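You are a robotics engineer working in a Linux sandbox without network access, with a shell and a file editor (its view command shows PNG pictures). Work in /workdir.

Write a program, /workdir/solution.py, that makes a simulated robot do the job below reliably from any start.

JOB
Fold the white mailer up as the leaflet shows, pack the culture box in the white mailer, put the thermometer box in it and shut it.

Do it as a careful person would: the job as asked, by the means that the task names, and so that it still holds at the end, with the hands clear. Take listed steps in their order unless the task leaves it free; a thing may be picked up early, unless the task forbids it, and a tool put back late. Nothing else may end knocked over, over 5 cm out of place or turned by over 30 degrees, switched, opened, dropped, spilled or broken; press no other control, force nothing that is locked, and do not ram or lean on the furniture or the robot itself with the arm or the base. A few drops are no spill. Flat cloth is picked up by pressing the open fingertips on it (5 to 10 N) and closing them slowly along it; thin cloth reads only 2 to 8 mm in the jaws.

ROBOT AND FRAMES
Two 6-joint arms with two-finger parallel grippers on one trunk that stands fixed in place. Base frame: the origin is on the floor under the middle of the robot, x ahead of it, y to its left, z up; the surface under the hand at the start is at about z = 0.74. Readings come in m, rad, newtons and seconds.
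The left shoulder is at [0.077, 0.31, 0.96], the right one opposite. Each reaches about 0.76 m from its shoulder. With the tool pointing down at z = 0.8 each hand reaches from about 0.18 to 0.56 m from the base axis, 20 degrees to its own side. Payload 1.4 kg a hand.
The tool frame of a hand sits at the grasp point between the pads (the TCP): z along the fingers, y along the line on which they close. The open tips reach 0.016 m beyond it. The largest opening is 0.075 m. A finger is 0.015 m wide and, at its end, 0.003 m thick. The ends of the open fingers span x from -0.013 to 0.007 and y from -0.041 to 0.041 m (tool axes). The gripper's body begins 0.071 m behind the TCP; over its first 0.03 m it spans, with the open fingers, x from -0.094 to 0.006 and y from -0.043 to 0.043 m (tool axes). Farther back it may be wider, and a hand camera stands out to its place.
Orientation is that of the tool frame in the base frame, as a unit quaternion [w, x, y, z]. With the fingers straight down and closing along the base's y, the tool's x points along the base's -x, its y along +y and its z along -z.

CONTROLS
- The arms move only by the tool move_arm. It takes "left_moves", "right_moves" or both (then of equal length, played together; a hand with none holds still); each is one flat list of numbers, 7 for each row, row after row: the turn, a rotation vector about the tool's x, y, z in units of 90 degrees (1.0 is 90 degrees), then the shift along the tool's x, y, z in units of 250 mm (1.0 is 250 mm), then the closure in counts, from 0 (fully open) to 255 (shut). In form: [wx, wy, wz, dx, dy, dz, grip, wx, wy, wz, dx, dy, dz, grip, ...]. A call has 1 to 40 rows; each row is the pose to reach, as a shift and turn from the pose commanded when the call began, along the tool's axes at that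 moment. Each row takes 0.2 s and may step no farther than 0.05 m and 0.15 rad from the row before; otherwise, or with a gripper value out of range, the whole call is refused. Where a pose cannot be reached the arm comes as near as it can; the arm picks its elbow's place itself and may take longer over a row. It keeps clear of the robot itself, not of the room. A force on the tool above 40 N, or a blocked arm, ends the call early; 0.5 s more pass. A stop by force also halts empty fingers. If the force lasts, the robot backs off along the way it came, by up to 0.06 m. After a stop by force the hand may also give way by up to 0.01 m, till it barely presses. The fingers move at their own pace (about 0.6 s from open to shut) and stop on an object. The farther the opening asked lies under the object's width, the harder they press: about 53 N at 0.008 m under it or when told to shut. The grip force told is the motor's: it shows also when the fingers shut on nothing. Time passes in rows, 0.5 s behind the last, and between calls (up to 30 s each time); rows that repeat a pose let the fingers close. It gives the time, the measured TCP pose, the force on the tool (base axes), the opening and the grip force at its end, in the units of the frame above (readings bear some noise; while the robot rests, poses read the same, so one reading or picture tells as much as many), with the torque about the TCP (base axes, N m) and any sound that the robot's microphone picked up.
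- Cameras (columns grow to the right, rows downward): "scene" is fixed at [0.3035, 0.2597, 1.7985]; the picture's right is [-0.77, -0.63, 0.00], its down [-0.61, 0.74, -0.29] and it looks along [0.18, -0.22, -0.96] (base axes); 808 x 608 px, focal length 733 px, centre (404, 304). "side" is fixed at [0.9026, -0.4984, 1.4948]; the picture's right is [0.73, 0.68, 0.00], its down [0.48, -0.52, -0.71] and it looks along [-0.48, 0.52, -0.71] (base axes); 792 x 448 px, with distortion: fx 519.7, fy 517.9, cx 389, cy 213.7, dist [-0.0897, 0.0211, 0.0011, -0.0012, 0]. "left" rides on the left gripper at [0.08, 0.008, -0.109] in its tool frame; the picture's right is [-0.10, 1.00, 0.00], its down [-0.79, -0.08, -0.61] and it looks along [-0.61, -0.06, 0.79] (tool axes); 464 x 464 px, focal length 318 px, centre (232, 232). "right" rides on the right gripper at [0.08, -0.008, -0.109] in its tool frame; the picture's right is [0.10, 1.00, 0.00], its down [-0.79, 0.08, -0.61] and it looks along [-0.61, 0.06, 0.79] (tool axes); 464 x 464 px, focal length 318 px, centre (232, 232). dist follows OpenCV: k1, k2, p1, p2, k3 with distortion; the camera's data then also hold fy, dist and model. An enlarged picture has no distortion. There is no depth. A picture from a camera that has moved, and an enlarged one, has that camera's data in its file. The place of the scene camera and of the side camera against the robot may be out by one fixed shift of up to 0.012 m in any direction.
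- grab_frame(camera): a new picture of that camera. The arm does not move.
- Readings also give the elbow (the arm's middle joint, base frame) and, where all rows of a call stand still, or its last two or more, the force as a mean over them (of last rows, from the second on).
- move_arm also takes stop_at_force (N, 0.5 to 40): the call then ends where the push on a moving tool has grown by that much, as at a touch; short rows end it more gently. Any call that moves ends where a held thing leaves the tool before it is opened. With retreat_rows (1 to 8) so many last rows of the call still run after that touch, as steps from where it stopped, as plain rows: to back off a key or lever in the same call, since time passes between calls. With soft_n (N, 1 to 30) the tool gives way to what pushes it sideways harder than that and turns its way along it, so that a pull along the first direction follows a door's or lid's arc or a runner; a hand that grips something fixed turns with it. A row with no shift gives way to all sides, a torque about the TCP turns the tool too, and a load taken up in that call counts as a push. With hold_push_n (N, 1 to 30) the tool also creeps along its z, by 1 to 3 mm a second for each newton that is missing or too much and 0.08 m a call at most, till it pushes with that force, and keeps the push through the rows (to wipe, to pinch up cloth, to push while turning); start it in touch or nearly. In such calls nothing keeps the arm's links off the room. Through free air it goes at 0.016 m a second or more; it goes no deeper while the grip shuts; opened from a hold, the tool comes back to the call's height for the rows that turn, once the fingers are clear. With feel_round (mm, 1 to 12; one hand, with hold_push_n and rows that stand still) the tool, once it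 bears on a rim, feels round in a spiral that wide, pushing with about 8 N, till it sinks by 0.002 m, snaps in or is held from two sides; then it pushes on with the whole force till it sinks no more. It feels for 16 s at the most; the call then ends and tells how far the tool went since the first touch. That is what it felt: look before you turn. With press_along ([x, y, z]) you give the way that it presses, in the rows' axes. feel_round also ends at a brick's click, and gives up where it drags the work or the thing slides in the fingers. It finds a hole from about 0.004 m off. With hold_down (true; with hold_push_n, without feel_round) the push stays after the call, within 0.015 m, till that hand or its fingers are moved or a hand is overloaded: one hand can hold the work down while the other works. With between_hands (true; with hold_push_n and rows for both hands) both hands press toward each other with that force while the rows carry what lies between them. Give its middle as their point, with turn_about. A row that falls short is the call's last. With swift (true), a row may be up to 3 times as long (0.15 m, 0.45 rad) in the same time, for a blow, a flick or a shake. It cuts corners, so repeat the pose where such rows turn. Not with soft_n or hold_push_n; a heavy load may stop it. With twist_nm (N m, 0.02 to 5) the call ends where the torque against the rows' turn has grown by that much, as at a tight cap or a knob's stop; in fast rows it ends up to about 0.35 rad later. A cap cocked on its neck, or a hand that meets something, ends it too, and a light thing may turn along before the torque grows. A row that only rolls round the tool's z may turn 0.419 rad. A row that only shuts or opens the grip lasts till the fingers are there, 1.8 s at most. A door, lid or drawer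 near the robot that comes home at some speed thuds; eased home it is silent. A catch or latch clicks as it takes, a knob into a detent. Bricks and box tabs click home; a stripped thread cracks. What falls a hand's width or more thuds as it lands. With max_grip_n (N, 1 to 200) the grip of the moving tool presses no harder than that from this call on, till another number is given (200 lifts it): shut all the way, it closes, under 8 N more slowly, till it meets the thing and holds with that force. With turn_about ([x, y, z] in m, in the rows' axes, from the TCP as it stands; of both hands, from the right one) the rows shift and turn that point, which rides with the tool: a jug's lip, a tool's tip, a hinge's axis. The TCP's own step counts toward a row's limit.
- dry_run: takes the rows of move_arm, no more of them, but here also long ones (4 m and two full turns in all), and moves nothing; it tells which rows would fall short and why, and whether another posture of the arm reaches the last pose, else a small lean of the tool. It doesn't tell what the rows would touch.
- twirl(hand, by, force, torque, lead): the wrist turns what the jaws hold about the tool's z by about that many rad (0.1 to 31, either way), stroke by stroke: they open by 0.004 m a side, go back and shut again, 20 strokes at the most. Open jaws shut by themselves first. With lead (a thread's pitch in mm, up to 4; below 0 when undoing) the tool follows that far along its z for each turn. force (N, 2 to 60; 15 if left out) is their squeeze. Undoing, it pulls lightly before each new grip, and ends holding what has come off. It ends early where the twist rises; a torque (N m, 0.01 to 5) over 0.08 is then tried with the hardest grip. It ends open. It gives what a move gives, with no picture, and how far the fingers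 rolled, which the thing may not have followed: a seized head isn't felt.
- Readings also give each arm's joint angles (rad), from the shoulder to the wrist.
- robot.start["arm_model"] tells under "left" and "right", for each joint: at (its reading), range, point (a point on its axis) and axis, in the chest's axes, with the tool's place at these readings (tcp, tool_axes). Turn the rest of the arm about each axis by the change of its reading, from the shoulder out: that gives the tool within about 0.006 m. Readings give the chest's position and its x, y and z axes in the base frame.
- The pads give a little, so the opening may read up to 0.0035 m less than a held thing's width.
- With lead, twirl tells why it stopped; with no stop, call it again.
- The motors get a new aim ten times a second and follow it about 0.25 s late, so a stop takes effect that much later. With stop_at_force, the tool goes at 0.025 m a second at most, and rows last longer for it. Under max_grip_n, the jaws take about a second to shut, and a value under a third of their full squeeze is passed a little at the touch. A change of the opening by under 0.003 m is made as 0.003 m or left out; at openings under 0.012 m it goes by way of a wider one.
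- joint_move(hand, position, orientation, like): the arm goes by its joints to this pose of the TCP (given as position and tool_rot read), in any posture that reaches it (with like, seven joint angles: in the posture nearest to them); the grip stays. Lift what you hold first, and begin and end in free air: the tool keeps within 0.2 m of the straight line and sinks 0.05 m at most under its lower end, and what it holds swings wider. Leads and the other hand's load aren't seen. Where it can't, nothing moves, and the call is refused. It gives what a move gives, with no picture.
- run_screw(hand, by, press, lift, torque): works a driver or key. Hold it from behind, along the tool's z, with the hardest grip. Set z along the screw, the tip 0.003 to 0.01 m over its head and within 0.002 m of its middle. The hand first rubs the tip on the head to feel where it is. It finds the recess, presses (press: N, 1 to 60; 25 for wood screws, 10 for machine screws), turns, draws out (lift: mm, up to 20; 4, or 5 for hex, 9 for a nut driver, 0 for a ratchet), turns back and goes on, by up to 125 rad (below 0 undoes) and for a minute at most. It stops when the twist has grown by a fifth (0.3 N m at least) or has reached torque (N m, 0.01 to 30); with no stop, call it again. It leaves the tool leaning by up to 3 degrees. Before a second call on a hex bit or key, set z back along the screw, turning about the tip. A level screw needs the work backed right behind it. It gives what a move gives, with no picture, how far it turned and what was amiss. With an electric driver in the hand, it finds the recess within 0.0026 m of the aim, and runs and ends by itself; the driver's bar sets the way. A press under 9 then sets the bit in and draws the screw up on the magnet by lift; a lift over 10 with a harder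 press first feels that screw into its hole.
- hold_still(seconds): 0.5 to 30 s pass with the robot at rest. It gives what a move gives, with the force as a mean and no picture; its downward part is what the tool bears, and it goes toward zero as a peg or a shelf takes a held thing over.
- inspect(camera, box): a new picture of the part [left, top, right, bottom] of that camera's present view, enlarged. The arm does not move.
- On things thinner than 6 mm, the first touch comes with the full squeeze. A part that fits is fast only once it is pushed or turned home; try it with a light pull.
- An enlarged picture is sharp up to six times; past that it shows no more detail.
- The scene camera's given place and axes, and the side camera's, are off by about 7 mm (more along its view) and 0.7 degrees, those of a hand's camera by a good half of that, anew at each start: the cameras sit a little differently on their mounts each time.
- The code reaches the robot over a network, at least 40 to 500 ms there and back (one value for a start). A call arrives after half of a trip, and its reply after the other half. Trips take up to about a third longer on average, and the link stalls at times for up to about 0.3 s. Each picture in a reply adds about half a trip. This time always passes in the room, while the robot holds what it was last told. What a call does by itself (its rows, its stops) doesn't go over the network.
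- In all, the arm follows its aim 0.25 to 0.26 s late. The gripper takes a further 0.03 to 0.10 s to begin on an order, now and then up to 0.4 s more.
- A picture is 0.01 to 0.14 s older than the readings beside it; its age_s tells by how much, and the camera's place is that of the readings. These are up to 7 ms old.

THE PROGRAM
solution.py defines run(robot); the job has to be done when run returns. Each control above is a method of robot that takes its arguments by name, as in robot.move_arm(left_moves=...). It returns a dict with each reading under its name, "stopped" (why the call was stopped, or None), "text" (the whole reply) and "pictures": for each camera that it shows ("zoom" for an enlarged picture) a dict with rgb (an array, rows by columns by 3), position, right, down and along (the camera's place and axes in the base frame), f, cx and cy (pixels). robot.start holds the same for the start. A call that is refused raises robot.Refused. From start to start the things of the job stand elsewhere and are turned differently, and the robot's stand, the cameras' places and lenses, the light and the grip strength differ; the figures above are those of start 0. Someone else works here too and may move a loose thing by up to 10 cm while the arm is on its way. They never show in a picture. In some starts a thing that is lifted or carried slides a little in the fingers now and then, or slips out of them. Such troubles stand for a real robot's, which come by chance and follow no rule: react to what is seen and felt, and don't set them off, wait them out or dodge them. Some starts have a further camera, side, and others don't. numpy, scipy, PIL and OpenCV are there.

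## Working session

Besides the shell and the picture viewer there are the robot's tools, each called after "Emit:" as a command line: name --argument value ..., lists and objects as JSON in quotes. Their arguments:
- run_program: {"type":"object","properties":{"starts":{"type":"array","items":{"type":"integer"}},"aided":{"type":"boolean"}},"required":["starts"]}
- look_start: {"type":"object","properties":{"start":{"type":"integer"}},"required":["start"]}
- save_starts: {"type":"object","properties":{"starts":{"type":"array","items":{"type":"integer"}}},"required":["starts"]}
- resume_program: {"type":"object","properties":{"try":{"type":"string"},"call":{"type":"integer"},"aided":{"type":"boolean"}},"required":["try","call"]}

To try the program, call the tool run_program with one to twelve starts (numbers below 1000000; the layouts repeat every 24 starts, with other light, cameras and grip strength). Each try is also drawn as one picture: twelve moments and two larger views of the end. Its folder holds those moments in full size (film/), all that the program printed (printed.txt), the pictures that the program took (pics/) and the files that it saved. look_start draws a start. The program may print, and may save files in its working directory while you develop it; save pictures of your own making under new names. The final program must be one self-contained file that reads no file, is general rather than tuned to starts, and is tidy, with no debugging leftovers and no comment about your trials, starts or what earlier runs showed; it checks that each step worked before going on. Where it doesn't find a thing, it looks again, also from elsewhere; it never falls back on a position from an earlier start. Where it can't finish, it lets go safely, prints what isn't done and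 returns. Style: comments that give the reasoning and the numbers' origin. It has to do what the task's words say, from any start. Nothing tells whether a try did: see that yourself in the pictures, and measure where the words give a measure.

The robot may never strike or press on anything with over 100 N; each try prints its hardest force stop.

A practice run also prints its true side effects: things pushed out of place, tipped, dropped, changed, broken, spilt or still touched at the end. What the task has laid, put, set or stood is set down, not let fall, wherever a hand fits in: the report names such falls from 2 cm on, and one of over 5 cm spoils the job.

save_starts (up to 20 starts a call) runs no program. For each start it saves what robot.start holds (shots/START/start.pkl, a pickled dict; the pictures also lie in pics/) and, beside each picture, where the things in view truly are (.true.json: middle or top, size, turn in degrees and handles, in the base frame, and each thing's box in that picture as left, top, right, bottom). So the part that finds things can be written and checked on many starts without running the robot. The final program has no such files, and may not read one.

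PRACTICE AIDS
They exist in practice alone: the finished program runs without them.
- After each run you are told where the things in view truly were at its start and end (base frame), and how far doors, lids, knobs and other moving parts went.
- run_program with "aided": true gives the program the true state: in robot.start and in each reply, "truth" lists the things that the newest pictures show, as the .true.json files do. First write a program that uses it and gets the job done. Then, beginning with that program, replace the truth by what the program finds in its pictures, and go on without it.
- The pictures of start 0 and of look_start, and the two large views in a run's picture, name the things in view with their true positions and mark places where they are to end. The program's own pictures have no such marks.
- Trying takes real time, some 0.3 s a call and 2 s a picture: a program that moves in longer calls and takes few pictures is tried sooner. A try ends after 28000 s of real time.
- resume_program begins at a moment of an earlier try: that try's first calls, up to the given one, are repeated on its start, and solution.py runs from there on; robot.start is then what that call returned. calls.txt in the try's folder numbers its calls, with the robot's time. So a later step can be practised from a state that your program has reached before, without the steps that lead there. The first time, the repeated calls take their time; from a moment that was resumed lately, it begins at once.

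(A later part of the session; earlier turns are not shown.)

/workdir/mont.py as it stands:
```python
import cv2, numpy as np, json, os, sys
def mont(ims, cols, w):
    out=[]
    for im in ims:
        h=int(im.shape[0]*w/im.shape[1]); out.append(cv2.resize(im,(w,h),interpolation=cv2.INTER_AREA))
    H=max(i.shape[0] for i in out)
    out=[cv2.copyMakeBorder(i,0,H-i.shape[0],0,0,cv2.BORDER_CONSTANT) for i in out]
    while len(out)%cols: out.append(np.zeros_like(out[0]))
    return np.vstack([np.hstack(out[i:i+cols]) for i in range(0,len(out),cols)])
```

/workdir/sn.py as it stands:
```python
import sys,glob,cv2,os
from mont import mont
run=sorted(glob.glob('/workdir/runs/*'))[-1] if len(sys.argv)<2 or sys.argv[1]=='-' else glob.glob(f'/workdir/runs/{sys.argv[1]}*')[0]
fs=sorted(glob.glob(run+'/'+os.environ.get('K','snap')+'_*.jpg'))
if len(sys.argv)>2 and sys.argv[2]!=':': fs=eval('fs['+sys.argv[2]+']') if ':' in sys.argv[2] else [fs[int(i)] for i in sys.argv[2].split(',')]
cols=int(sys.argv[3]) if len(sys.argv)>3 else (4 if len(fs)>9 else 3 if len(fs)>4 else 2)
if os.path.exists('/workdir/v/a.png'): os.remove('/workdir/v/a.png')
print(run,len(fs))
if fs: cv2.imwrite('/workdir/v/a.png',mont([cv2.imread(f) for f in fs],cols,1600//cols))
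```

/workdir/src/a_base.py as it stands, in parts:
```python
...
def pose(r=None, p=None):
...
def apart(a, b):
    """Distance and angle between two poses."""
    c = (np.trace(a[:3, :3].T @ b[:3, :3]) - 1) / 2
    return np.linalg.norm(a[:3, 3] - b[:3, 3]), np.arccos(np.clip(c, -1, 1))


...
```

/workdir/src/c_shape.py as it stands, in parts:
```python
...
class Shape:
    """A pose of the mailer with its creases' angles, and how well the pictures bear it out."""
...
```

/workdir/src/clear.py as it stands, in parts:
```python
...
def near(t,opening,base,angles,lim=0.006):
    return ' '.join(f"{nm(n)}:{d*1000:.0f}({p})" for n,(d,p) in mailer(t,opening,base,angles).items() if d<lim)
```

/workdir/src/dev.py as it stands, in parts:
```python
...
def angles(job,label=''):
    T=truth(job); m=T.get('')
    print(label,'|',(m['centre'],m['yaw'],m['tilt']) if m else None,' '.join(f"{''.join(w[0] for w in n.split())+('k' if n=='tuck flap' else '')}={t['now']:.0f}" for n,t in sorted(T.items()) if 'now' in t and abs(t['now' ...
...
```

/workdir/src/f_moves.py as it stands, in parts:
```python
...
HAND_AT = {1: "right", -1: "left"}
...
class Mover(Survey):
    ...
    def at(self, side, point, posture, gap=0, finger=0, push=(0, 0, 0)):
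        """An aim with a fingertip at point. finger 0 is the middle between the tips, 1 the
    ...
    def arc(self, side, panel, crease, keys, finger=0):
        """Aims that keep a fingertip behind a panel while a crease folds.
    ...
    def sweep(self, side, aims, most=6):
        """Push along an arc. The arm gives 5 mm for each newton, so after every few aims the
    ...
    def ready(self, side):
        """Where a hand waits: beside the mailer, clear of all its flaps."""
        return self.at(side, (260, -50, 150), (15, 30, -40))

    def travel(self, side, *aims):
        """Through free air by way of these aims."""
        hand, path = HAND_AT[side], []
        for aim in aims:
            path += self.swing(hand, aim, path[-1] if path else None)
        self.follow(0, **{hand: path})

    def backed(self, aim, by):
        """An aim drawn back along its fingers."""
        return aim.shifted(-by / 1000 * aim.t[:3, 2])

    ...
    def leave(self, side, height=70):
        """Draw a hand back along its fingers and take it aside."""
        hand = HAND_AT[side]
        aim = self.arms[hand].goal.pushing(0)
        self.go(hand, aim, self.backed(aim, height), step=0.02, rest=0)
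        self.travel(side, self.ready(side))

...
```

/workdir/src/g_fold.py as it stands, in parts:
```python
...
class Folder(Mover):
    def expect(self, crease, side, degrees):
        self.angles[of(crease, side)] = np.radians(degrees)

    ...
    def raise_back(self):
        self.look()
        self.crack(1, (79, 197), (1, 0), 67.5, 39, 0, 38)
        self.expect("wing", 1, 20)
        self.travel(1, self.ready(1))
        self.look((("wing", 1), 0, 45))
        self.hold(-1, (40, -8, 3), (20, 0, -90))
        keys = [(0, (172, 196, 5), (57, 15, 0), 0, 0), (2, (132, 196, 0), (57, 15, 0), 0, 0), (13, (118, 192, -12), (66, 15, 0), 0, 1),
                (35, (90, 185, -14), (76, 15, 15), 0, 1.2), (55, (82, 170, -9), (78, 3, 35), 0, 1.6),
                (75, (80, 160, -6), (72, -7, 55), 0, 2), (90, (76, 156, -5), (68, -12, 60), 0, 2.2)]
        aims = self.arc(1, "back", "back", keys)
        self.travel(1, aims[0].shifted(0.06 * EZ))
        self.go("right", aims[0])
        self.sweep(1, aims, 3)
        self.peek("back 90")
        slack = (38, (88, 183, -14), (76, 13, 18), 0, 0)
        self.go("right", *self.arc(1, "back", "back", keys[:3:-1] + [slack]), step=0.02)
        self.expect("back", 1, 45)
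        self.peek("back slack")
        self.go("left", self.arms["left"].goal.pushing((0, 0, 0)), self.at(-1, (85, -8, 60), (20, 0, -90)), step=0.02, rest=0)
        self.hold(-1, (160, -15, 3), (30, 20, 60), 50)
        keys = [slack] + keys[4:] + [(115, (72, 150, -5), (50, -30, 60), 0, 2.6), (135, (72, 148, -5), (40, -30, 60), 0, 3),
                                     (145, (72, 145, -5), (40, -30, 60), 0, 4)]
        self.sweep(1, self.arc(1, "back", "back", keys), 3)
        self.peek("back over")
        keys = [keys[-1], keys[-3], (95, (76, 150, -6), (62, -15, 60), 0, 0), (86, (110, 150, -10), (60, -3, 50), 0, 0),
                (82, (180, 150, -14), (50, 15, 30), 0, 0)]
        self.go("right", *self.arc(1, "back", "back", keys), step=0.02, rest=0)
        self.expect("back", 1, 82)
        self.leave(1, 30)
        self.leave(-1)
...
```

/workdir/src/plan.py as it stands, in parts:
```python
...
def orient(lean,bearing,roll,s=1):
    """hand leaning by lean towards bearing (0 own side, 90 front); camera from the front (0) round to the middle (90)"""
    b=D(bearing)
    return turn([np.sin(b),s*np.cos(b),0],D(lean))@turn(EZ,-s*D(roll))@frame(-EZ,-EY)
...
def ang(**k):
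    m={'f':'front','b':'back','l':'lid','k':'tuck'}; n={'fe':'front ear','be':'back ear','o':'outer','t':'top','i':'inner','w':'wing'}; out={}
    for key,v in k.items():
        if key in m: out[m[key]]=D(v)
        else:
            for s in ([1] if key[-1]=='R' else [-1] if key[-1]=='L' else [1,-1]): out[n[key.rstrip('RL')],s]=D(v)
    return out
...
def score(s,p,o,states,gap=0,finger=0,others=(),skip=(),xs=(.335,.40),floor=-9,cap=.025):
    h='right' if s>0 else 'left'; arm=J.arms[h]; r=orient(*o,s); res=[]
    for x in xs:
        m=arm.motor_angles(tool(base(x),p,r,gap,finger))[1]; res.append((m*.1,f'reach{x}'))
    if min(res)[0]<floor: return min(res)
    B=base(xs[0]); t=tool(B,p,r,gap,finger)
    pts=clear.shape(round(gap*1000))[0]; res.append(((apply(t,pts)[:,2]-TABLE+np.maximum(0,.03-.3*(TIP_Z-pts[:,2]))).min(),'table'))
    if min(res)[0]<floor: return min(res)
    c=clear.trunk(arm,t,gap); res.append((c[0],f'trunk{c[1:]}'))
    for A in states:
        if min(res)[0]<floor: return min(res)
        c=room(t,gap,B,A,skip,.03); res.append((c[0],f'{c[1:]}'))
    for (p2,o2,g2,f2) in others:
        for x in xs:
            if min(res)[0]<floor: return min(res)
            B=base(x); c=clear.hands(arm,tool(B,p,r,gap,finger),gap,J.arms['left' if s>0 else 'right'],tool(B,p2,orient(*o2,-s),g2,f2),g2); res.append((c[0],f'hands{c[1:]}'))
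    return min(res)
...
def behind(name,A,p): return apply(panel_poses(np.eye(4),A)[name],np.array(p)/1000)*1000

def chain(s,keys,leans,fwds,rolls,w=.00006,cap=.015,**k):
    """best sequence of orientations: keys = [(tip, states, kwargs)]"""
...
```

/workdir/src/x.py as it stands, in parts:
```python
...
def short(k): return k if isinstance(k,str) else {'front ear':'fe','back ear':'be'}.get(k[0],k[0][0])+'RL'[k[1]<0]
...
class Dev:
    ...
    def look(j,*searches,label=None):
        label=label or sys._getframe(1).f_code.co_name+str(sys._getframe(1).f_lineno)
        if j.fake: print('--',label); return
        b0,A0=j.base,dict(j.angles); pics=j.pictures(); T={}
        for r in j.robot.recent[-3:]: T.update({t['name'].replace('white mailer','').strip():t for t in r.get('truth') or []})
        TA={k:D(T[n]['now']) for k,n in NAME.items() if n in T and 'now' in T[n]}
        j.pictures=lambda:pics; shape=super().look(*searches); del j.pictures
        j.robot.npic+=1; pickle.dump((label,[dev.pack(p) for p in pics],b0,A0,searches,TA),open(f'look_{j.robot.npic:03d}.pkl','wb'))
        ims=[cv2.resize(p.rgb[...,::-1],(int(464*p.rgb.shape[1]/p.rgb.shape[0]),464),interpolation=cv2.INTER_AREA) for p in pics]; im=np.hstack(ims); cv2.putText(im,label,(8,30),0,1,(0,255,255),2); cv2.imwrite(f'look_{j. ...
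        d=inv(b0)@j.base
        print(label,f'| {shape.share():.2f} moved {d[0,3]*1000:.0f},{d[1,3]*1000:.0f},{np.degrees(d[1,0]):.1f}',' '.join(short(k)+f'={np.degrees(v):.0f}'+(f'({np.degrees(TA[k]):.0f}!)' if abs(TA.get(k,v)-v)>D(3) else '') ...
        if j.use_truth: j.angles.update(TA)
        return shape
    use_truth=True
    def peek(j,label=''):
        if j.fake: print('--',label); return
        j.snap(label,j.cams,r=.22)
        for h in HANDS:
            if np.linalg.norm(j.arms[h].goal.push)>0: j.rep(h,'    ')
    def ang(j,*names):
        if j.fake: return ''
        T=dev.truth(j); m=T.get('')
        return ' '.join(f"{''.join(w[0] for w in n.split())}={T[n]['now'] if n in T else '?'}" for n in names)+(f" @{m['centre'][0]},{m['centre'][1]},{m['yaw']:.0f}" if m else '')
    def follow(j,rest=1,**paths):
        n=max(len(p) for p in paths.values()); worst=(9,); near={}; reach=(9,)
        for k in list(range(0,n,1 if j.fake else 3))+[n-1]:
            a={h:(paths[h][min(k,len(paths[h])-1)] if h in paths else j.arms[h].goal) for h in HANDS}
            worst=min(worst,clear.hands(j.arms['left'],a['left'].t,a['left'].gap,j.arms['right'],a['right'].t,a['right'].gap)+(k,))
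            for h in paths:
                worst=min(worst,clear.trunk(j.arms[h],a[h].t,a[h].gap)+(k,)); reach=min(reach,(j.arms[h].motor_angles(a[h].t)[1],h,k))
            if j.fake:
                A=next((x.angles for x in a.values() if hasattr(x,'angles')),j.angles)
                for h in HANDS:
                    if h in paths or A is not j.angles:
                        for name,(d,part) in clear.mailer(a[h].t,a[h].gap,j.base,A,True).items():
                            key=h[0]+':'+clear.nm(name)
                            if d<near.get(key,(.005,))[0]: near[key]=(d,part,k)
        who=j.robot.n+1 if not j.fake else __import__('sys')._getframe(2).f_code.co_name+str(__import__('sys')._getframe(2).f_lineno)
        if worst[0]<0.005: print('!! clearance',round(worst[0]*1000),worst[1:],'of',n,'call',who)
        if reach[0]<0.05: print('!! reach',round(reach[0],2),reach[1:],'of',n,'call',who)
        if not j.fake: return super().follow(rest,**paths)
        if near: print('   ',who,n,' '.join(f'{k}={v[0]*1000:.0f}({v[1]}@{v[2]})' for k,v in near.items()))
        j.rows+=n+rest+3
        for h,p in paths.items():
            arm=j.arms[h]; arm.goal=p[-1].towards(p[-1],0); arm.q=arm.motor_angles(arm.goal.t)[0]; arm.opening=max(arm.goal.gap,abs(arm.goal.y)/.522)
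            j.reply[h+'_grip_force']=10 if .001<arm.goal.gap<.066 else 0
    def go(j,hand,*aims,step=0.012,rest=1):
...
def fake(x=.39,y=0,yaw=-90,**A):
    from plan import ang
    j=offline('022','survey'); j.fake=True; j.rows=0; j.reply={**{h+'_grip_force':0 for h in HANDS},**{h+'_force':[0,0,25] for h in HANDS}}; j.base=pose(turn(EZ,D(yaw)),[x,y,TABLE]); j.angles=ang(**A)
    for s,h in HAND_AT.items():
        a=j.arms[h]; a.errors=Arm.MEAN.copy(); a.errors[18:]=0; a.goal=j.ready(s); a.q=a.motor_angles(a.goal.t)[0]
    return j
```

Emit:
resume_program --try "runs/028_start12" --call 78 --aided true

```text
start 12: the program ran to its end; ended at 257 s after 58 calls; force stops 0; side effects: none; picture: runs/033_start12/film.png
truly, at the start (base frame, m): white mailer middle [0.395, 0.006, 0.741], turned -90.0 degrees; culture box middle [0.415, 0.313, 0.749], turned 2.0 degrees; white mailer inside top [0.399, 0.006, 0.743], turned -90.0 degrees; thermometer box middle [0.505, -0.293, 0.749], turned -89.0 degrees; white mailer right front ear middle [0.304, -0.122, 0.741], turned to -0.0 degrees (shut 90.0, open 0.0); white mailer left inner wall middle [0.395, 0.21, 0.741], turned to 0.0 degrees (shut 90.0, open 0.0); white mailer left wall top middle [0.395, 0.175, 0.741], turned to 0.0 degrees (shut 90.0, open 0.0); white mailer left outer wall middle [0.395, 0.141, 0.741], turned to 0.0 degrees (shut 90.0, open 0.0); white mailer right outer wall middle [0.396, -0.129, 0.741], turned to 0.0 degrees (shut 90.0, open 0.0); white mailer left front ear middle [0.303, 0.133, 0.741], turned to -0.0 degrees (shut 90.0, open 0.0); white mailer right wall top middle [0.396, -0.164, 0.741], turned to 0.0 degrees (shut 90.0, open 0.0); white mailer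 front wall middle [0.303, 0.005, 0.741], turned to 0.0 degrees (shut 90.0, open 0.0); white mailer right inner wall middle [0.396, -0.199, 0.741], turned to 0.0 degrees (shut 90.0, open 0.0); white mailer left back ear middle [0.487, 0.133, 0.741], turned to 0.0 degrees (shut 90.0, open 0.0); white mailer right back ear middle [0.487, -0.121, 0.741], turned to 0.0 degrees (shut 90.0, open 0.0); white mailer back wall middle [0.488, 0.006, 0.741], turned to -0.0 degrees (shut 90.0, open 0.0)
truly, at the end (base frame, m): white mailer middle [0.397, 0.004, 0.742], turned -89.0 degrees; culture box middle [0.415, 0.313, 0.749], turned 2.0 degrees; white mailer inside top [0.401, 0.004, 0.743], turned -89.0 degrees; thermometer box middle [0.505, -0.293, 0.749], turned -89.0 degrees; white mailer right inner wall middle [0.399, -0.2, 0.742], turned to -0.0 degrees (shut 90.0, open 0.0); white mailer left inner wall middle [0.395, 0.208, 0.742], turned to 0.1 degrees (shut 90.0, open 0.0); white mailer right front ear middle [0.322, -0.122, 0.77], turned to -22.8 degrees (shut 90.0, open 0.0); white mailer left front ear middle [0.32, 0.129, 0.77], turned to -22.8 degrees (shut 90.0, open 0.0); white mailer right wall top middle [0.399, -0.166, 0.742], turned to -0.0 degrees (shut 90.0, open 0.0); white mailer left wall top middle [0.395, 0.174, 0.741], turned to 0.0 degrees (shut 90.0, open 0.0); white mailer right lid wing middle [0.486, -0.109, 0.863], turned to 18.4 degrees (shut 90.0, open 0.0); white mailer left lid wing middle [0.491, 0.121, 0.861], turned to 0.0 degrees (shut 90.0, open 0.0); white mailer right outer wall middle [0.398, -0.131, 0.742], turned to 0.0 degrees (shut 90.0, open 0.0); white mailer left outer wall middle [0.396, 0.139, 0.742], turned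 to -0.0 degrees (shut 90.0, open 0.0); white mailer right back ear middle [0.469, -0.122, 0.77], turned to -0.9 degrees (shut 90.0, open 0.0); white mailer left back ear middle [0.466, 0.132, 0.77], turned to -0.9 degrees (shut 90.0, open 0.0)
truly, parts that move: white mailer right front ear turns from 90 (shut) to 0 (open) degrees: -0 at the start, -22.8 to -0 on the way, -22.8 at the end; white mailer left inner wall turns from 90 (shut) to 0 (open) degrees: 0 at the start, -0.2 to 0.1 on the way, 0.1 at the end; white mailer left wall top turns from 90 (shut) to 0 (open) degrees: 0 at the start, -0.3 to 0.7 on the way, 0 at the end; white mailer left outer wall turns from 90 (shut) to 0 (open) degrees: 0 at the start, -0.1 to 2 on the way, -0 at the end; white mailer right outer wall turns from 90 (shut) to 0 (open) degrees: 0 at the start, 0 to 0 on the way, 0 at the end; white mailer left front ear turns from 90 (shut) to 0 (open) degrees: -0 at the start, -22.8 to -0 on the way, -22.8 at the end; white mailer right wall top turns from 90 (shut) to 0 (open) degrees: 0 at the start, 0 to 0 on the way, -0 at the end; white mailer front wall turns from 90 (shut) to 0 (open) degrees: 0 at the start, 0 to 82.9 on the way, 82.6 at the end
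.398,0.005,-89 push [-2.4  1.3  2.3] miss [ 4.2  1.4 -5.1] F [-2.8  1.1  4.2]
    bw=53.1 l=6.9 rlw=18.4 @0.398,0.005,-89 push [-2.5  1.   3. ] miss [0.9 6.  1.8] F [-1.6  1.1 -1.3]
    bw=67.1 l=6.9 rlw=18.4 @0.398,0.005,-89 push [-2.5  0.4  3.2] miss [0.6 7.3 1. ] F [-1.8 -1.  -1. ]
    bw=82.3 l=2.7 rlw=18.4 @0.398,0.005,-89 push [-2.7 -0.2  3.2] miss [-2.   3.   0.4] F [-1.5  0.5  7.4]
    bw=87.0 l=-4.2 rlw=18.4 @0.397,0.005,-89 push [-2.4 -0.5  3.2] miss [ 0.7  3.2 -7.9] F [-2.1  1.5 11.7]
    bw=88.1 l=-5.8 rlw=18.4 @0.397,0.005,-89 push [-1.3 -0.1  4.9] miss [ 1.   3.  -6.2] F [-3.2  1.2 12.7]
back 90 | ([0.397, 0.005, 0.741], -89.0, 0) bw=88 fw=83 lfe=-23 l=-6 rlw=18 tfk=-1
     l [-51.4 -15.2  -4. ] miss [-11.4  -7.2  -7. ] F [-1.1 -1.9 31.9] w 0.0 36.7
     r [77.  74.2 99. ] miss [1.  6.2 3. ] F [ 3.2 12.7 -1.2] w 0.0 40.4
back slack | ([0.397, 0.005, 0.741], -89.0, 0) bw=41 fw=83 lfe=-23 l=1 rlw=18 tfk=-1
     l [-51.4 -15.2  -4. ] miss [-11.4  -7.2  -7. ] F [-1.  -1.6 29.6] w 0.0 35.5
     r [ 88.  164.8  60.1] miss [-0. -2. -4.] F [-0.8  1.3  1.7] w 0.0 40.6
    bw=43.4 l=0.7 rlw=19.1 @0.397,0.005,-89 push [-0.   0.   0.5] miss [ 0.9 -6.1 -3.4] F [0.2 0.8 3. ]
    bw=53.6 l=0.7 rlw=18.4 @0.397,0.005,-89 push [-0.2  0.6  1.8] miss [2.  2.4 1.5] F [-0.3  0.2 -2.2]
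    bw=67.0 l=1.0 rlw=18.4 @0.397,0.005,-89 push [-0.7  0.5  1.7] miss [-0.3  8.4  0.9] F [ 0.1  0.1 -2.5]
    bw=82.5 l=2.2 rlw=18.4 @0.397,0.005,-89 push [-0.6 -0.2  2. ] miss [ 1.9 -3.7  1.1] F [-0.6 -0.2  4.9]
    bw=95.0 l=2.5 rlw=18.4 @0.397,0.005,-89 push [-1.1  0.   1.8] miss [-0.7 -3.2  0.5] F [0.8 1.7 2.6]
    bw=107.1 l=2.6 rlw=18.4 @0.397,0.005,-89 push [-0.7  0.5  2.2] miss [-1.3 -1.   1.5] F [0.1 0.9 0.2]
    bw=122.5 l=2.6 rlw=18.4 @0.397,0.005,-89 push [-0.3  0.8  2.3] miss [0.  3.4 4.5] F [0.1 1.7 4.6]
    bw=134.4 l=2.6 rlw=18.4 @0.397,0.005,-89 push [-0.4  0.1  2. ] miss [0.1 1.5 2.4] F [-0.8  2.1  3.8]
    bw=137.7 l=6.2 rlw=18.4 @0.397,0.005,-89 push [-0.4 -0.1  2.7] miss [-0.3  3.2 -5.8] F [-0.2  0.2  5.4]
    bw=138.9 l=6.2 rlw=18.4 @0.397,0.005,-89 push [-1.  -0.7  3.6] miss [ 0.1  2.9 -3.8] F [-1.2  0.6  5.1]
back over | ([0.397, 0.005, 0.742], -89.0, 0) bw=139 lbe=-6 lfe=-23 l=6 rbe=-6 rfe=-23 rlw=18
     l [-166.   -18.7   -1.8] miss [-6.  -3.7 -4.8] F [-3.5 -2.9 29.4] w 0.0 36.5
     r [72.1 -3.3 59.5] miss [ 0.1 -0.1  4.8] F [1.2 3.4 3.8] w 0.0 39.7
raise_back64 | 0.96 moved 1,1,-0.0 front=82 back=74 feR=-23 wR=19 feL=-23
checkpoint back call 136 t 256.6
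```

```bash
cd /workdir && head -20 runs/033_start12/printed.txt; python sn.py 033 : 3; cp v/a.png v/b.png; K=look python sn.py 033 : 1
```

```text
raise_back34 | 0.98 moved 1,2,0.3 front=82 feR=-23 feL=-23
pinched r [ 87.8 188.3  -6.8] miss [ 8.8 -8.7 -9.8] F [ 1.3 -6.  28.1] w 64.0 12.1
rolled bw=-0.0 l=0.0 rlw=42.7 @0.397,0.004,-90 r [ 88.3 194.   -2.6] miss [ 9.3 -3.  -5.6] F [ 1.1 -3.  25. ] w 50.3 6.1
raise_back38 | 0.98 moved 0,-0,0.1 front=82 feR=-23 wR=17 feL=-23
    bw=0.0 l=-0.0 rlw=16.6 @0.397,0.005,-89 push [0. 0. 0.] miss [ 5.1  0.7 -0.8] F [-2.1 -5.7  0.2]
    bw=0.1 l=0.0 rlw=30.1 @0.397,0.005,-89 push [-0.7  0.2  0.8] miss [ 4.1 -3.8 -5.7] F [-1.8 -2.6  3.5]
    bw=9.8 l=3.7 rlw=34.9 @0.397,0.005,-89 push [-1.4  0.8  1.2] miss [  8.9  -6.  -12.8] F [-3.4 -2.1  5.4]
    bw=33.1 l=6.9 rlw=28.6 @0.398,0.005,-89 push [-2.4  1.3  2.3] miss [ 4.2  1.4 -5.1] F [-2.8  1.1  4.2]
    bw=53.1 l=6.9 rlw=18.4 @0.398,0.005,-89 push [-2.5  1.   3. ] miss [0.9 6.  1.8] F [-1.6  1.1 -1.3]
    bw=67.1 l=6.9 rlw=18.4 @0.398,0.005,-89 push [-2.5  0.4  3.2] miss [0.6 7.3 1. ] F [-1.8 -1.  -1. ]
    bw=82.3 l=2.7 rlw=18.4 @0.398,0.005,-89 push [-2.7 -0.2  3.2] miss [-2.   3.   0.4] F [-1.5  0.5  7.4]
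    bw=87.0 l=-4.2 rlw=18.4 @0.397,0.005,-89 push [-2.4 -0.5  3.2] miss [ 0.7  3.2 -7.9] F [-2.1  1.5 11.7]
    bw=88.1 l=-5.8 rlw=18.4 @0.397,0.005,-89 push [-1.3 -0.1  4.9] miss [ 1.   3.  -6.2] F [-3.2  1.2 12.7]
back 90 | ([0.397, 0.005, 0.741], -89.0, 0) bw=88 fw=83 lfe=-23 l=-6 rlw=18 tfk=-1
     l [-51.4 -15.2  -4. ] miss [-11.4  -7.2  -7. ] F [-1.1 -1.9 31.9] w 0.0 36.7
     r [77.  74.2 99. ] miss [1.  6.2 3. ] F [ 3.2 12.7 -1.2] w 0.0 40.4
back slack | ([0.397, 0.005, 0.741], -89.0, 0) bw=41 fw=83 lfe=-23 l=1 rlw=18 tfk=-1
     l [-51.4 -15.2  -4. ] miss [-11.4  -7.2  -7. ] F [-1.  -1.6 29.6] w 0.0 35.5
     r [ 88.  164.8  60.1] miss [-0. -2. -4.] F [-0.8  1.3  1.7] w 0.0 40.6
    bw=43.4 l=0.7 rlw=19.1 @0.397,0.005,-89 push [-0.   0.   0.5] miss [ 0.9 -6.1 -3.4] F [0.2 0.8 3. ]
/workdir/runs/033_start12 6
/workdir/runs/033_start12 3
```

View /workdir/v/b.png

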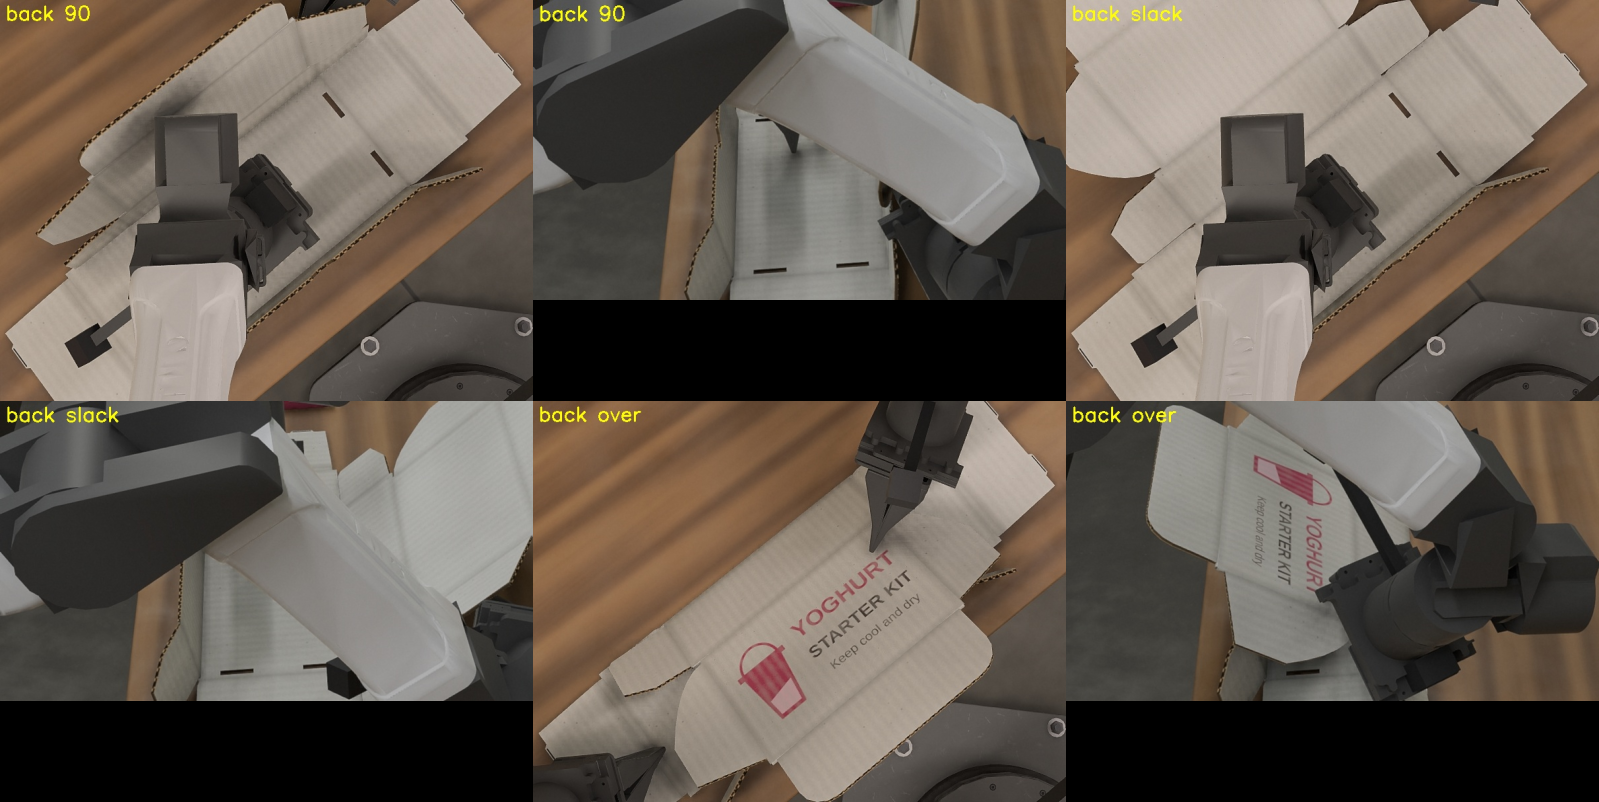

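View /workdir/v/a.png

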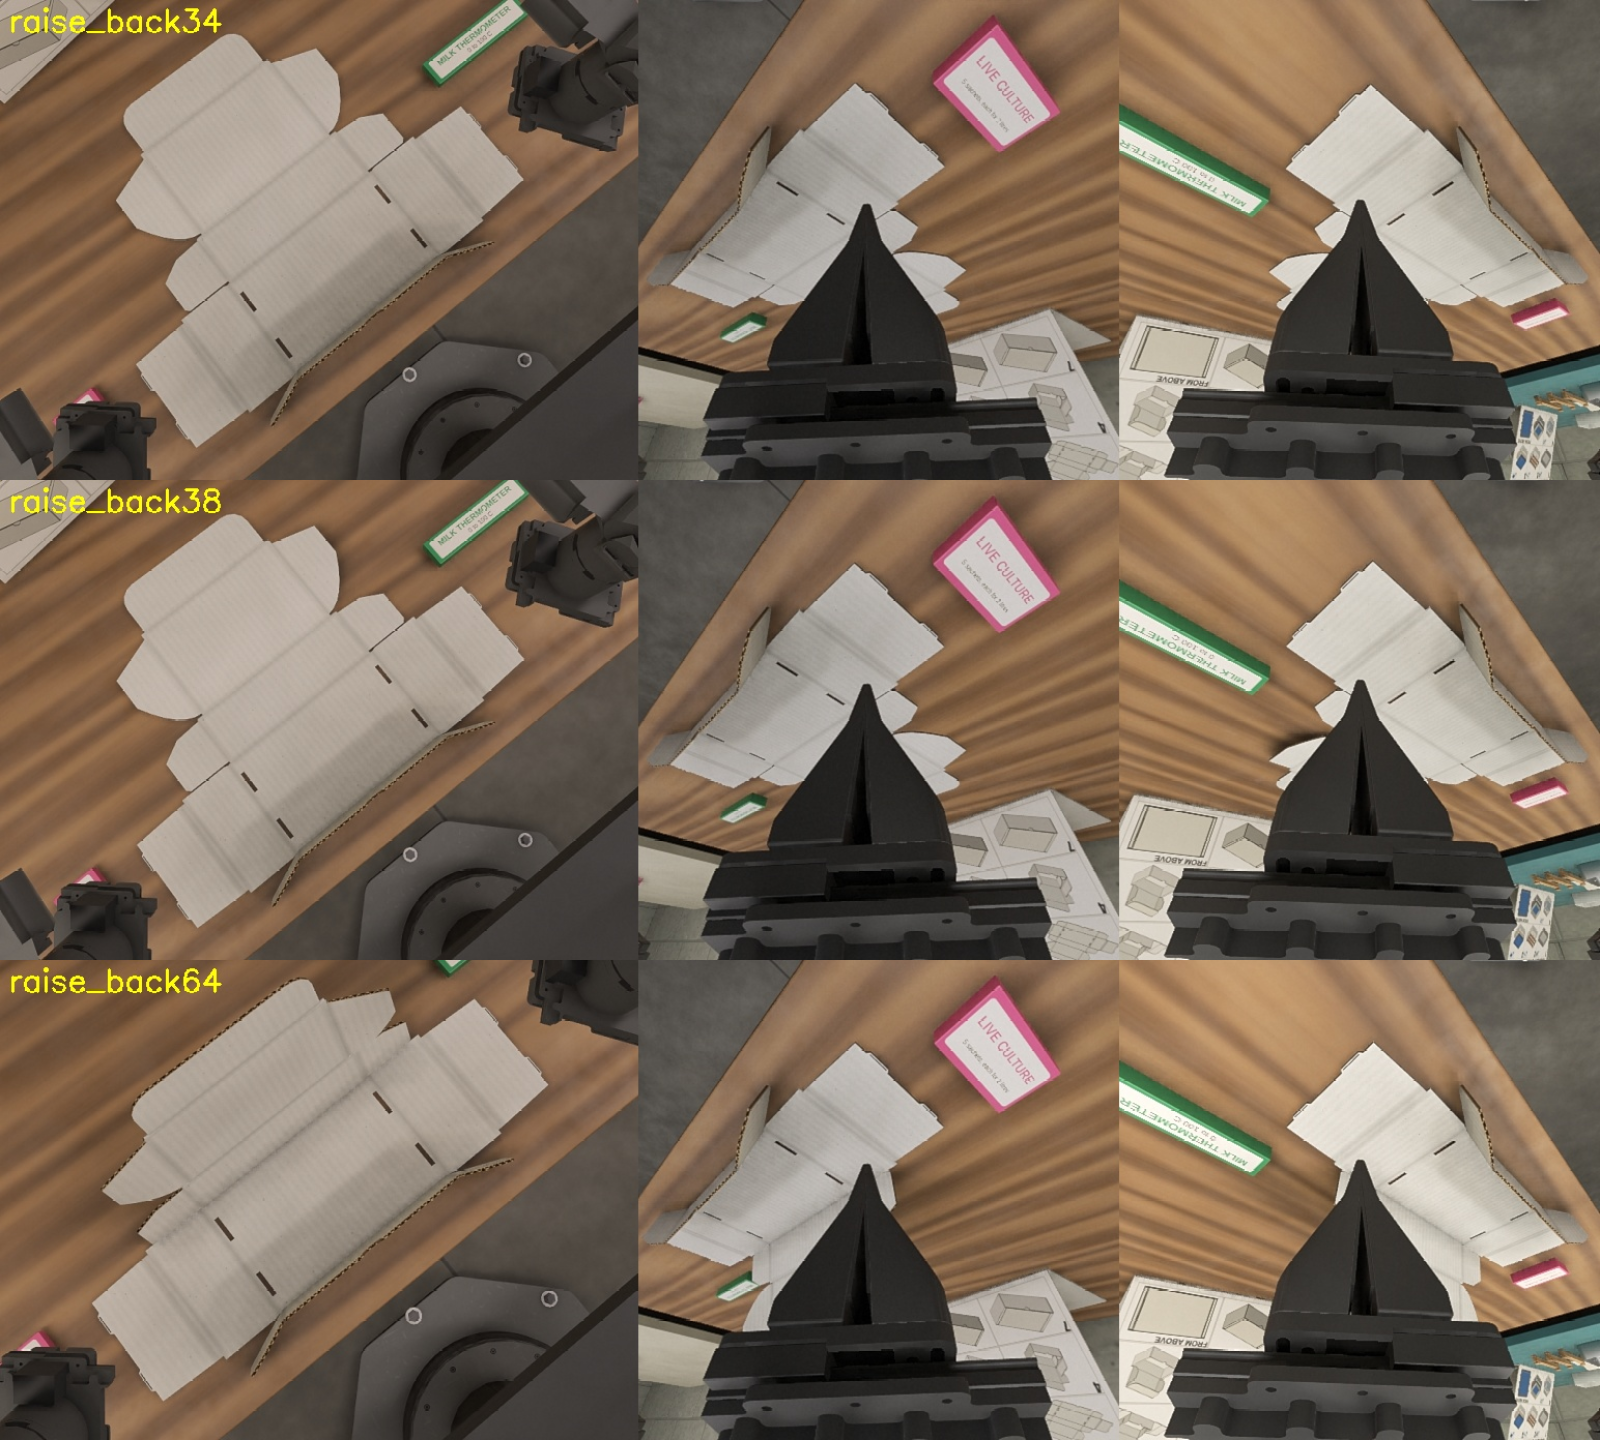

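```bash
cd /workdir
cat > /tmp/p4.py <<'E'
import sys; sys.path.insert(0,'/workdir/src')
from plan import *
hold=[((-40,-5,3),(35,15,-30),0,0)]
def keys(ear,sy,angs,**A0):
    out=[]
    for a in angs:
        A=ang(**{**A0,ear+'R':a}); name=({'fe':'front ear','be':'back ear'}[ear],1)
        out.append((behind(name,A,(143,sy*82,-6)),[A],dict(skip=(name,))))
    return out
if sys.argv[1]=='f':
    chain(1,keys('fe',-1,(-25,10,50,90,130,168),f=84,b=80,fe=-23,be=-10,wR=18),(20,35,50),range(-45,91,22),range(-90,76,33),others=hold,xs=(.335,.39))
else:
    chain(1,keys('be',1,(-15,15,50,90,130,168),f=84,b=80,fe=88,be=-10,wR=18),(20,35,50,62),range(-45,91,22),range(-90,76,33),others=hold,xs=(.335,.39))
E
(time python /tmp/p4.py f) > /tmp/f.txt 2>&1 & (time python /tmp/p4.py b) > /tmp/b.txt 2>&1; wait; cat /tmp/f.txt /tmp/b.txt
```

```text
   [136. -88.  19.] (20, 87, -90) 3 ('front ear+', 'f-1')
   [144. -64.  22.] (35, 43, -90) 13 ('front ear+', 'f-1')
   [133. -36.  25.] (50, 21, -90) 10 ('front ear+', 'f-tip')
   [108. -21.  26.] (50, -1, -90) 16 ('front ear+', 'f-tip')
   [ 78. -26.  26.] (50, -1, -90) 11 ('front ear+', 'f+tip')
   [ 59. -47.  24.] (50, -23, -90) 11 ('front', 'f+tip')

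real	0m7.450s
user	0m6.022s
sys	0m0.141s
   [140.  83.  18.] (50, -23, -90) -1 ('back ear+', 'f+tip')
   [143.  61.  22.] (50, -23, -57) 8 ('back ear+', 'f+tip')
   [133.  37.  27.] (62, -23, -57) 12 reach0.39
   [108.  23.  29.] (50, 21, -90) 11 ('back ear+', 'f+tip')
   [78. 28. 28.] (50, 21, -90) 12 ('front ear+', 'f+1')
   [59. 49. 25.] (50, 43, -57) 11 ('back', 'f-tip')

real	0m7.187s
user	0m6.186s
sys	0m0.165s
```

```bash
cd /workdir && python - <<'E'
s=open('src/f_moves.py').read()
s=s.replace("return self.at(side, (260, -50, 150), (15, 30, -40))","return self.at(side, (240, -45, 170), (45, 10, -10), 75)")
open('src/f_moves.py','w').write(s)
s=open('src/g_fold.py').read()
s=s.replace("(75, (80, 160, -6), (72, -7, 55), 0, 2), (90, (76, 156, -5), (68, -12, 60), 0, 2.2)]","(70, (80, 160, -6), (72, -7, 55), 0, 2), (82, (76, 156, -5), (69, -10, 58), 0, 2.2)]")
s=s.replace("slack = (38, (88, 183, -14), (76, 13, 18), 0, 0)","slack = (36, (88, 183, -14), (76, 13, 18), 0, 0)")
s=s.replace("(145, (72, 145, -5), (40, -30, 60), 0, 4)]","(152, (72, 143, -5), (40, -30, 60), 0, 5)]")
s=s.replace('''        self.peek("back 90")\n''','').replace('''        self.peek("back slack")\n''','')
s+='''
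    def fold_ear(self, side, ear):
        way = 1 if ear == "back ear" else -1
        rest = np.degrees(self.angles[ear, side])
        postures = {-1: [(33, 65, -90), (38, 40, -90), (45, 20, -90), (45, 0, -90), (45, -5, -90), (45, -22, -90)],
                    1: [(48, -23, -80), (48, -23, -75), (48, -15, -75), (46, 12, -90), (45, 20, -90), (46, 35, -75)]}[way]
        keys = [(a, (143, 85 * way, -5), posture, 0, push)
                for a, posture, push in zip((min(rest, 0) - 10, 10, 50, 90, 130, 172), postures, (0, 0.8, 1.3, 1.6, 1.7, 2))]
        aims = self.arc(side, ear, ear, keys)
        self.travel(side, self.backed(aims[0], 60))
        self.go(HAND_AT[side], aims[0])
        self.sweep(side, aims, 2)
        self.peek("ear over")
        back = [keys[-1], keys[-2][:4] + (0.7,), keys[-3][:4] + (0,), (60,) + keys[2][1:4] + (0,)]
        self.go(HAND_AT[side], *self.arc(side, ear, ear, back), step=0.02, rest=0)
        self.expect(ear, side, 85)
        self.leave(side, 50)

    def fold_ears(self, side):
        self.hold(-side, (40, -5, 3), (35, 15, -60))
        for ear in ("front ear", "back ear"):
            self.fold_ear(side, ear)
        self.leave(-side)
        self.look((("front ear", side), -30, 110), (("back ear", side), -30, 110))
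'''
open('src/g_fold.py','w').write(s)
E
cat > /tmp/p2.py <<'E'
import sys; sys.path.insert(0,'/workdir/src')
from x import *
for x in (.335,.39):
    print('=====',x); j=fake(x,f=83,b=78,fe=-23,be=-10,wR=18); j.fold_ears(1); 
j.fold_ears(-1)
E
python /tmp/p2.py
```

```text
===== 0.335
!! clearance 0 ('rail', 'plate', 12) of 14 call fold_ear72
!! clearance -8 ('grip', 'plate', 5) of 6 call fold_ear73
    fold_ear73 6 r:front ear+=-1(f-tip@5)
!! clearance -8 ('grip', 'plate', 0) of 2 call sweep76
    sweep76 2 r:front ear+=-1(f-tip@0)
!! clearance -8 ('grip', 'plate', 1) of 2 call sweep76
    sweep76 2 r:front ear+=0(f-tip@0)
!! clearance -2 ('grip', 'plate', 0) of 2 call sweep76
    sweep76 2 r:front ear+=1(f-tip@0)
    sweep76 2 r:front ear+=1(f-tip@1)
    sweep76 2 r:front ear+=0(f-tip@1)
    sweep76 2 r:front ear+=0(f-tip@1)
    sweep76 2 r:front ear+=-0(f-tip@1)
    sweep76 2 r:front ear+=-0(f-tip@0)
    sweep76 2 r:front ear+=0(f-tip@0)
    sweep76 2 r:front ear+=1(f+tip@1)
    sweep76 2 r:front ear+=0(f+tip@1)
    sweep76 2 r:front ear+=0(f+tip@0)
    sweep76 2 r:front ear+=0(f+tip@0)
    sweep76 2 r:front ear+=1(f+tip@0)
    sweep76 2 r:front ear+=2(f+tip@0)
    sweep76 1 r:front ear+=2(f+tip@0)
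    sweep76 1 r:front ear+=2(f+tip@0)
-- ear over
    fold_ear77 17 r:front ear+=-0(f-tip@16)
    fold_ear73 6 r:back ear+=-2(f+1@5)
    sweep76 2 r:back ear+=-2(f+1@0)
    sweep76 2 r:back ear+=-1(f+tip@0) r:wing+=1(rail@1)
    sweep76 2 r:back ear+=1(f+tip@0) r:wing+=-6(rail@1)
    sweep76 2 r:back ear+=1(f+tip@1) r:wing+=-9(rail@1)
    sweep76 2 r:back ear+=1(f+tip@1) r:wing+=-10(rail@1)
    sweep76 3 r:back ear+=0(f+tip@2) r:wing+=-12(rail@2)
    sweep76 4 r:back ear+=-0(f+tip@2) r:wing+=-12(rail@3)
    sweep76 4 r:back ear+=-0(f+tip@1) r:wing+=-8(rail@0)
    sweep76 3 r:back ear+=1(f+tip@1)
    sweep76 2 r:back ear+=1(f-tip@1)
    sweep76 2 r:back ear+=1(f-tip@0)
    sweep76 2 r:back ear+=1(f-tip@0)
    sweep76 2 r:back ear+=1(f-tip@0)
    sweep76 2 r:back ear+=2(f-tip@0)
    sweep76 1 r:back ear+=2(f-tip@0)
    sweep76 1 r:back ear+=2(f-tip@0)
-- ear over
    fold_ear77 21 r:back ear+=0(f+tip@17) r:wing+=-12(rail@18)
    leave111 4 r:wing+=-12(rail@0)
-- fold_ears86
===== 0.39
    fold_ear73 6 r:front ear+=-1(f-tip@5)
    sweep76 2 r:front ear+=-1(f-tip@0)
    sweep76 2 r:front ear+=0(f-tip@0)
    sweep76 2 r:front ear+=1(f-tip@0)
    sweep76 2 r:front ear+=1(f-tip@1)
    sweep76 2 r:front ear+=0(f-tip@1)
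    sweep76 2 r:front ear+=0(f-tip@1)
    sweep76 2 r:front ear+=-0(f-tip@1)
    sweep76 2 r:front ear+=-0(f-tip@0)
    sweep76 2 r:front ear+=0(f-tip@0)
    sweep76 2 r:front ear+=1(f+tip@1)
    sweep76 2 r:front ear+=0(f+tip@1)
    sweep76 2 r:front ear+=0(f+tip@0)
    sweep76 2 r:front ear+=0(f+tip@0)
    sweep76 2 r:front ear+=1(f+tip@0)
    sweep76 2 r:front ear+=2(f+tip@0)
    sweep76 1 r:front ear+=2(f+tip@0)
    sweep76 1 r:front ear+=2(f+tip@0)
-- ear over
    fold_ear77 17 r:front ear+=-0(f-tip@16)
!! reach -0.11 ('right', 13) of 14 call fold_ear72
!! reach -0.04 ('right', 0) of 6 call fold_ear73
    fold_ear73 6 r:back ear+=-2(f+1@5)
    sweep76 2 r:back ear+=-2(f+1@0)
    sweep76 2 r:back ear+=-1(f+tip@0) r:wing+=1(rail@1)
    sweep76 2 r:back ear+=1(f+tip@0) r:wing+=-6(rail@1)
    sweep76 2 r:back ear+=1(f+tip@1) r:wing+=-9(rail@1)
    sweep76 2 r:back ear+=1(f+tip@1) r:wing+=-10(rail@1)
    sweep76 3 r:back ear+=0(f+tip@2) r:wing+=-12(rail@2)
    sweep76 4 r:back ear+=-0(f+tip@2) r:wing+=-12(rail@3)
    sweep76 4 r:back ear+=-0(f+tip@1) r:wing+=-8(rail@0)
    sweep76 3 r:back ear+=1(f+tip@1)
    sweep76 2 r:back ear+=1(f-tip@1)
    sweep76 2 r:back ear+=1(f-tip@0)
    sweep76 2 r:back ear+=1(f-tip@0)
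    sweep76 2 r:back ear+=1(f-tip@0)
    sweep76 2 r:back ear+=2(f-tip@0)
    sweep76 1 r:back ear+=2(f-tip@0)
    sweep76 1 r:back ear+=2(f-tip@0)
-- ear over
    fold_ear77 21 r:back ear+=0(f+tip@17) r:wing+=-12(rail@18)
    leave111 4 r:wing+=-12(rail@0)
-- fold_ears86
    fold_ear73 6 l:front ear-=-1(f+tip@5)
    sweep76 2 l:front ear-=-1(f+tip@0)
    sweep76 2 l:front ear-=0(f+tip@0)
    sweep76 2 l:front ear-=1(f+tip@0)
    sweep76 2 l:front ear-=1(f+tip@1)
    sweep76 2 l:front ear-=0(f+tip@1)
    sweep76 2 l:front ear-=0(f+tip@1)
    sweep76 2 l:front ear-=-0(f+tip@1)
    sweep76 2 l:front ear-=-0(f+tip@0)
    sweep76 2 l:front ear-=0(f+tip@0)
    sweep76 2 l:front ear-=1(f-tip@1)
    sweep76 2 l:front ear-=0(f-tip@1)
    sweep76 2 l:front ear-=0(f-tip@0)
    sweep76 2 l:front ear-=0(f-tip@0)
    sweep76 2 l:front ear-=1(f-tip@0)
    sweep76 2 l:front ear-=2(f-tip@0)
    sweep76 1 l:front ear-=2(f-tip@0)
    sweep76 1 l:front ear-=2(f-tip@0)
-- ear over
    fold_ear77 17 l:front ear-=-0(f+tip@16)
!! reach -0.11 ('left', 13) of 14 call fold_ear72
!! reach -0.04 ('left', 0) of 6 call fold_ear73
    fold_ear73 6 l:back ear-=-2(f-1@5) l:wing-=-3(rail@5)
    sweep76 2 l:back ear-=-2(f-1@0) l:wing-=-5(rail@1)
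    sweep76 2 l:back ear-=-1(f-tip@0) l:wing-=-10(rail@1)
    sweep76 2 l:back ear-=1(f-tip@0) l:wing-=-10(rail@1)
    sweep76 2 l:back ear-=1(f-tip@1) l:wing-=-10(rail@0)
    sweep76 2 l:back ear-=1(f-tip@1) l:wing-=-11(rail@1)
    sweep76 3 l:back ear-=0(f-tip@2) l:wing-=-12(rail@2)
    sweep76 4 l:back ear-=-0(f-tip@2) l:wing-=-12(rail@0)
    sweep76 4 l:back ear-=-0(f-tip@1)
    sweep76 3 l:back ear-=1(f-tip@1)
    sweep76 2 l:back ear-=1(f+tip@1)
    sweep76 2 l:back ear-=1(f+tip@0)
    sweep76 2 l:back ear-=1(f+tip@0)
    sweep76 2 l:back ear-=1(f+tip@0)
    sweep76 2 l:back ear-=2(f+tip@0)
    sweep76 1 l:back ear-=2(f+tip@0)
    sweep76 1 l:back ear-=2(f+tip@0)
-- ear over
    fold_ear77 21 l:back ear-=0(f-tip@17) l:wing-=-12(rail@19)
    leave111 4 l:wing-=-12(rail@0)
-- fold_ears86
```

```bash
cd /workdir && python - <<'E'
s=open('src/x.py').read()
s=s.replace("""        if near: print('   ',who,n,' '.join(f'{k}={v[0]*1000:.0f}({v[1]}@{v[2]})' for k,v in near.items()))
""","""        for k,v in near.items():
            key=(k,'tip' in v[1])
            if v[0]<j.near.get(key,(9,))[0]: j.near[key]=(v[0],v[1],who,v[3])
""")
s=s.replace("near[key]=(d,part,k)","near[key]=(d,part,k,' '.join(f'{short(c)}{np.degrees(a):.0f}' for c,a in A.items() if abs(a-j.angles.get(c,0))>.01))")
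s=s.replace("if j.fake: print('--',label); return","if j.fake: return j.flush(label)")
s=s.replace("    use_truth=True\n","""    use_truth=True; near={}
    def flush(j,label=''):
        print('--',label,'; '.join(f'{k[0]}={v[0]*1000:.0f}({v[1]} {v[2]} {v[3]})' for k,v in j.near.items())); j.near.clear()
""")
s=s.replace("if reach[0]<0.05:","if reach[0]<(.15 if j.fake else 0.05):")
open('src/x.py','w').write(s)
s=open('src/plan.py').read()
s+='''
def tune(s,keys,w=.00004,cap=.014,rounds=5,seed=0,**k):
    """keys = [(tip, posture, states, kwargs)]: local search of the postures"""
    rng=np.random.default_rng(seed); O=[np.array(key[1],float) for key in keys]
    def sc(i,o,floor=-9): return score(s,keys[i][0],o,keys[i][2],floor=floor,**{**k,**keys[i][3]})
    def d2(a,b): return np.degrees(apart(pose(orient(*a,s)),pose(orient(*b,s)))[1])**2*w/20
    def cost(i,o):
        v=sc(i,o)[0]; return (cap-min(cap,v))**2/cap+sum(d2(o,O[m]) for m in (i-1,i+1) if 0<=m<len(O))
    for r in range(rounds):
        for i in range(len(O)):
            c=cost(i,O[i])
            for _ in range(25):
                o=np.round(O[i]+rng.normal(size=3)*[6,12,16]*.75**r*rng.choice([.5,1,2])); n=cost(i,o)
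                if n<c: c,O[i]=n,o
    for i,o in enumerate(O): v=sc(i,o); print('  ',np.round(keys[i][0]),tuple(int(x) for x in o),f'{v[0]*1000:.0f}',v[1])
'''
s=s.replace("res.append((m*.1,f'reach{x}'))","res.append(((m-.08)*.1,f'reach{x}'))")
open('src/plan.py','w').write(s)
E
cat > /tmp/p4.py <<'E'
import sys; sys.path.insert(0,'/workdir/src')
from plan import *
hold=[((-40,-5,3),(35,15,-60),0,0)]
def keys(ear,sy,angs,O,alts,**A0):
    out=[]
    for a,o in zip(angs,O):
        A=ang(**{**A0,ear+'R':a}); name=({'fe':'front ear','be':'back ear'}[ear],1)
        out.append((behind(name,A,(145,sy*84,-7)),o,[{**A,**ang(**x)} for x in alts],dict(skip=(name,))))
    return out
if sys.argv[1]=='f':
    tune(1,keys('fe',-1,(-30,10,50,90,130,170),[(45,15,-130),(45,15,-120),(45,10,-100),(45,0,-90),(45,0,-90),(45,-20,-90)],[{}],f=84,b=80,fe=-23,be=-10,wR=18),others=hold,xs=(.335,.39))
else:
    tune(1,keys('be',1,(-20,10,40,65,90,115,140,170),[(55,-10,0)]*4+[(52,5,-20),(50,15,-45),(46,25,-70),(46,35,-75)],[dict(wR=0),dict(wR=20,l=8)],f=84,b=82,fe=88,be=-10),others=hold,xs=(.335,.39))
E
(python /tmp/p4.py f) > /tmp/f.txt 2>&1 & (python /tmp/p4.py b) > /tmp/b.txt 2>&1; wait; cat /tmp/f.txt /tmp/b.txt
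```

```text
   [135. -94.  21.] (54, -21, -108) -1 ('front ear+', 'f+1')
   [146. -64.  24.] (44, 12, -99) 12 ('front ear+', 'f-1')
   [135. -35.  27.] (48, 11, -99) 15 ('front ear+', 'f-tip')
   [109. -19.  29.] (46, -1, -98) 16 ('front ear+', 'f-tip')
   [ 78. -24.  28.] (47, -9, -98) 15 ('front ear+', 'f+tip')
   [ 57. -48.  26.] (47, -15, -99) 12 ('front', 'f+tip')
   [139.  88.  21.] (64, -10, -1) -1 ('back ear+', 'f+tip')
   [146.  65.  24.] (53, -17, 6) 6 ('back ear+', 'f+tip')
   [140.  42.  27.] (57, -20, -5) 13 ('back ear+', 'f+tip')
   [127.  28.  29.] (60, -7, -3) 20 ('wing+', 'rail')
   [109.  20.  30.] (63, 4, -3) 14 ('wing+', 'rail')
   [89. 21. 30.] (70, 18, -4) 11 ('front ear+', 'f+1')
   [71. 30. 29.] (45, 66, -33) 11 ('wing+', 'rail')
   [57. 49. 26.] (50, 79, -16) 11 ('back', 'f-tip')
```

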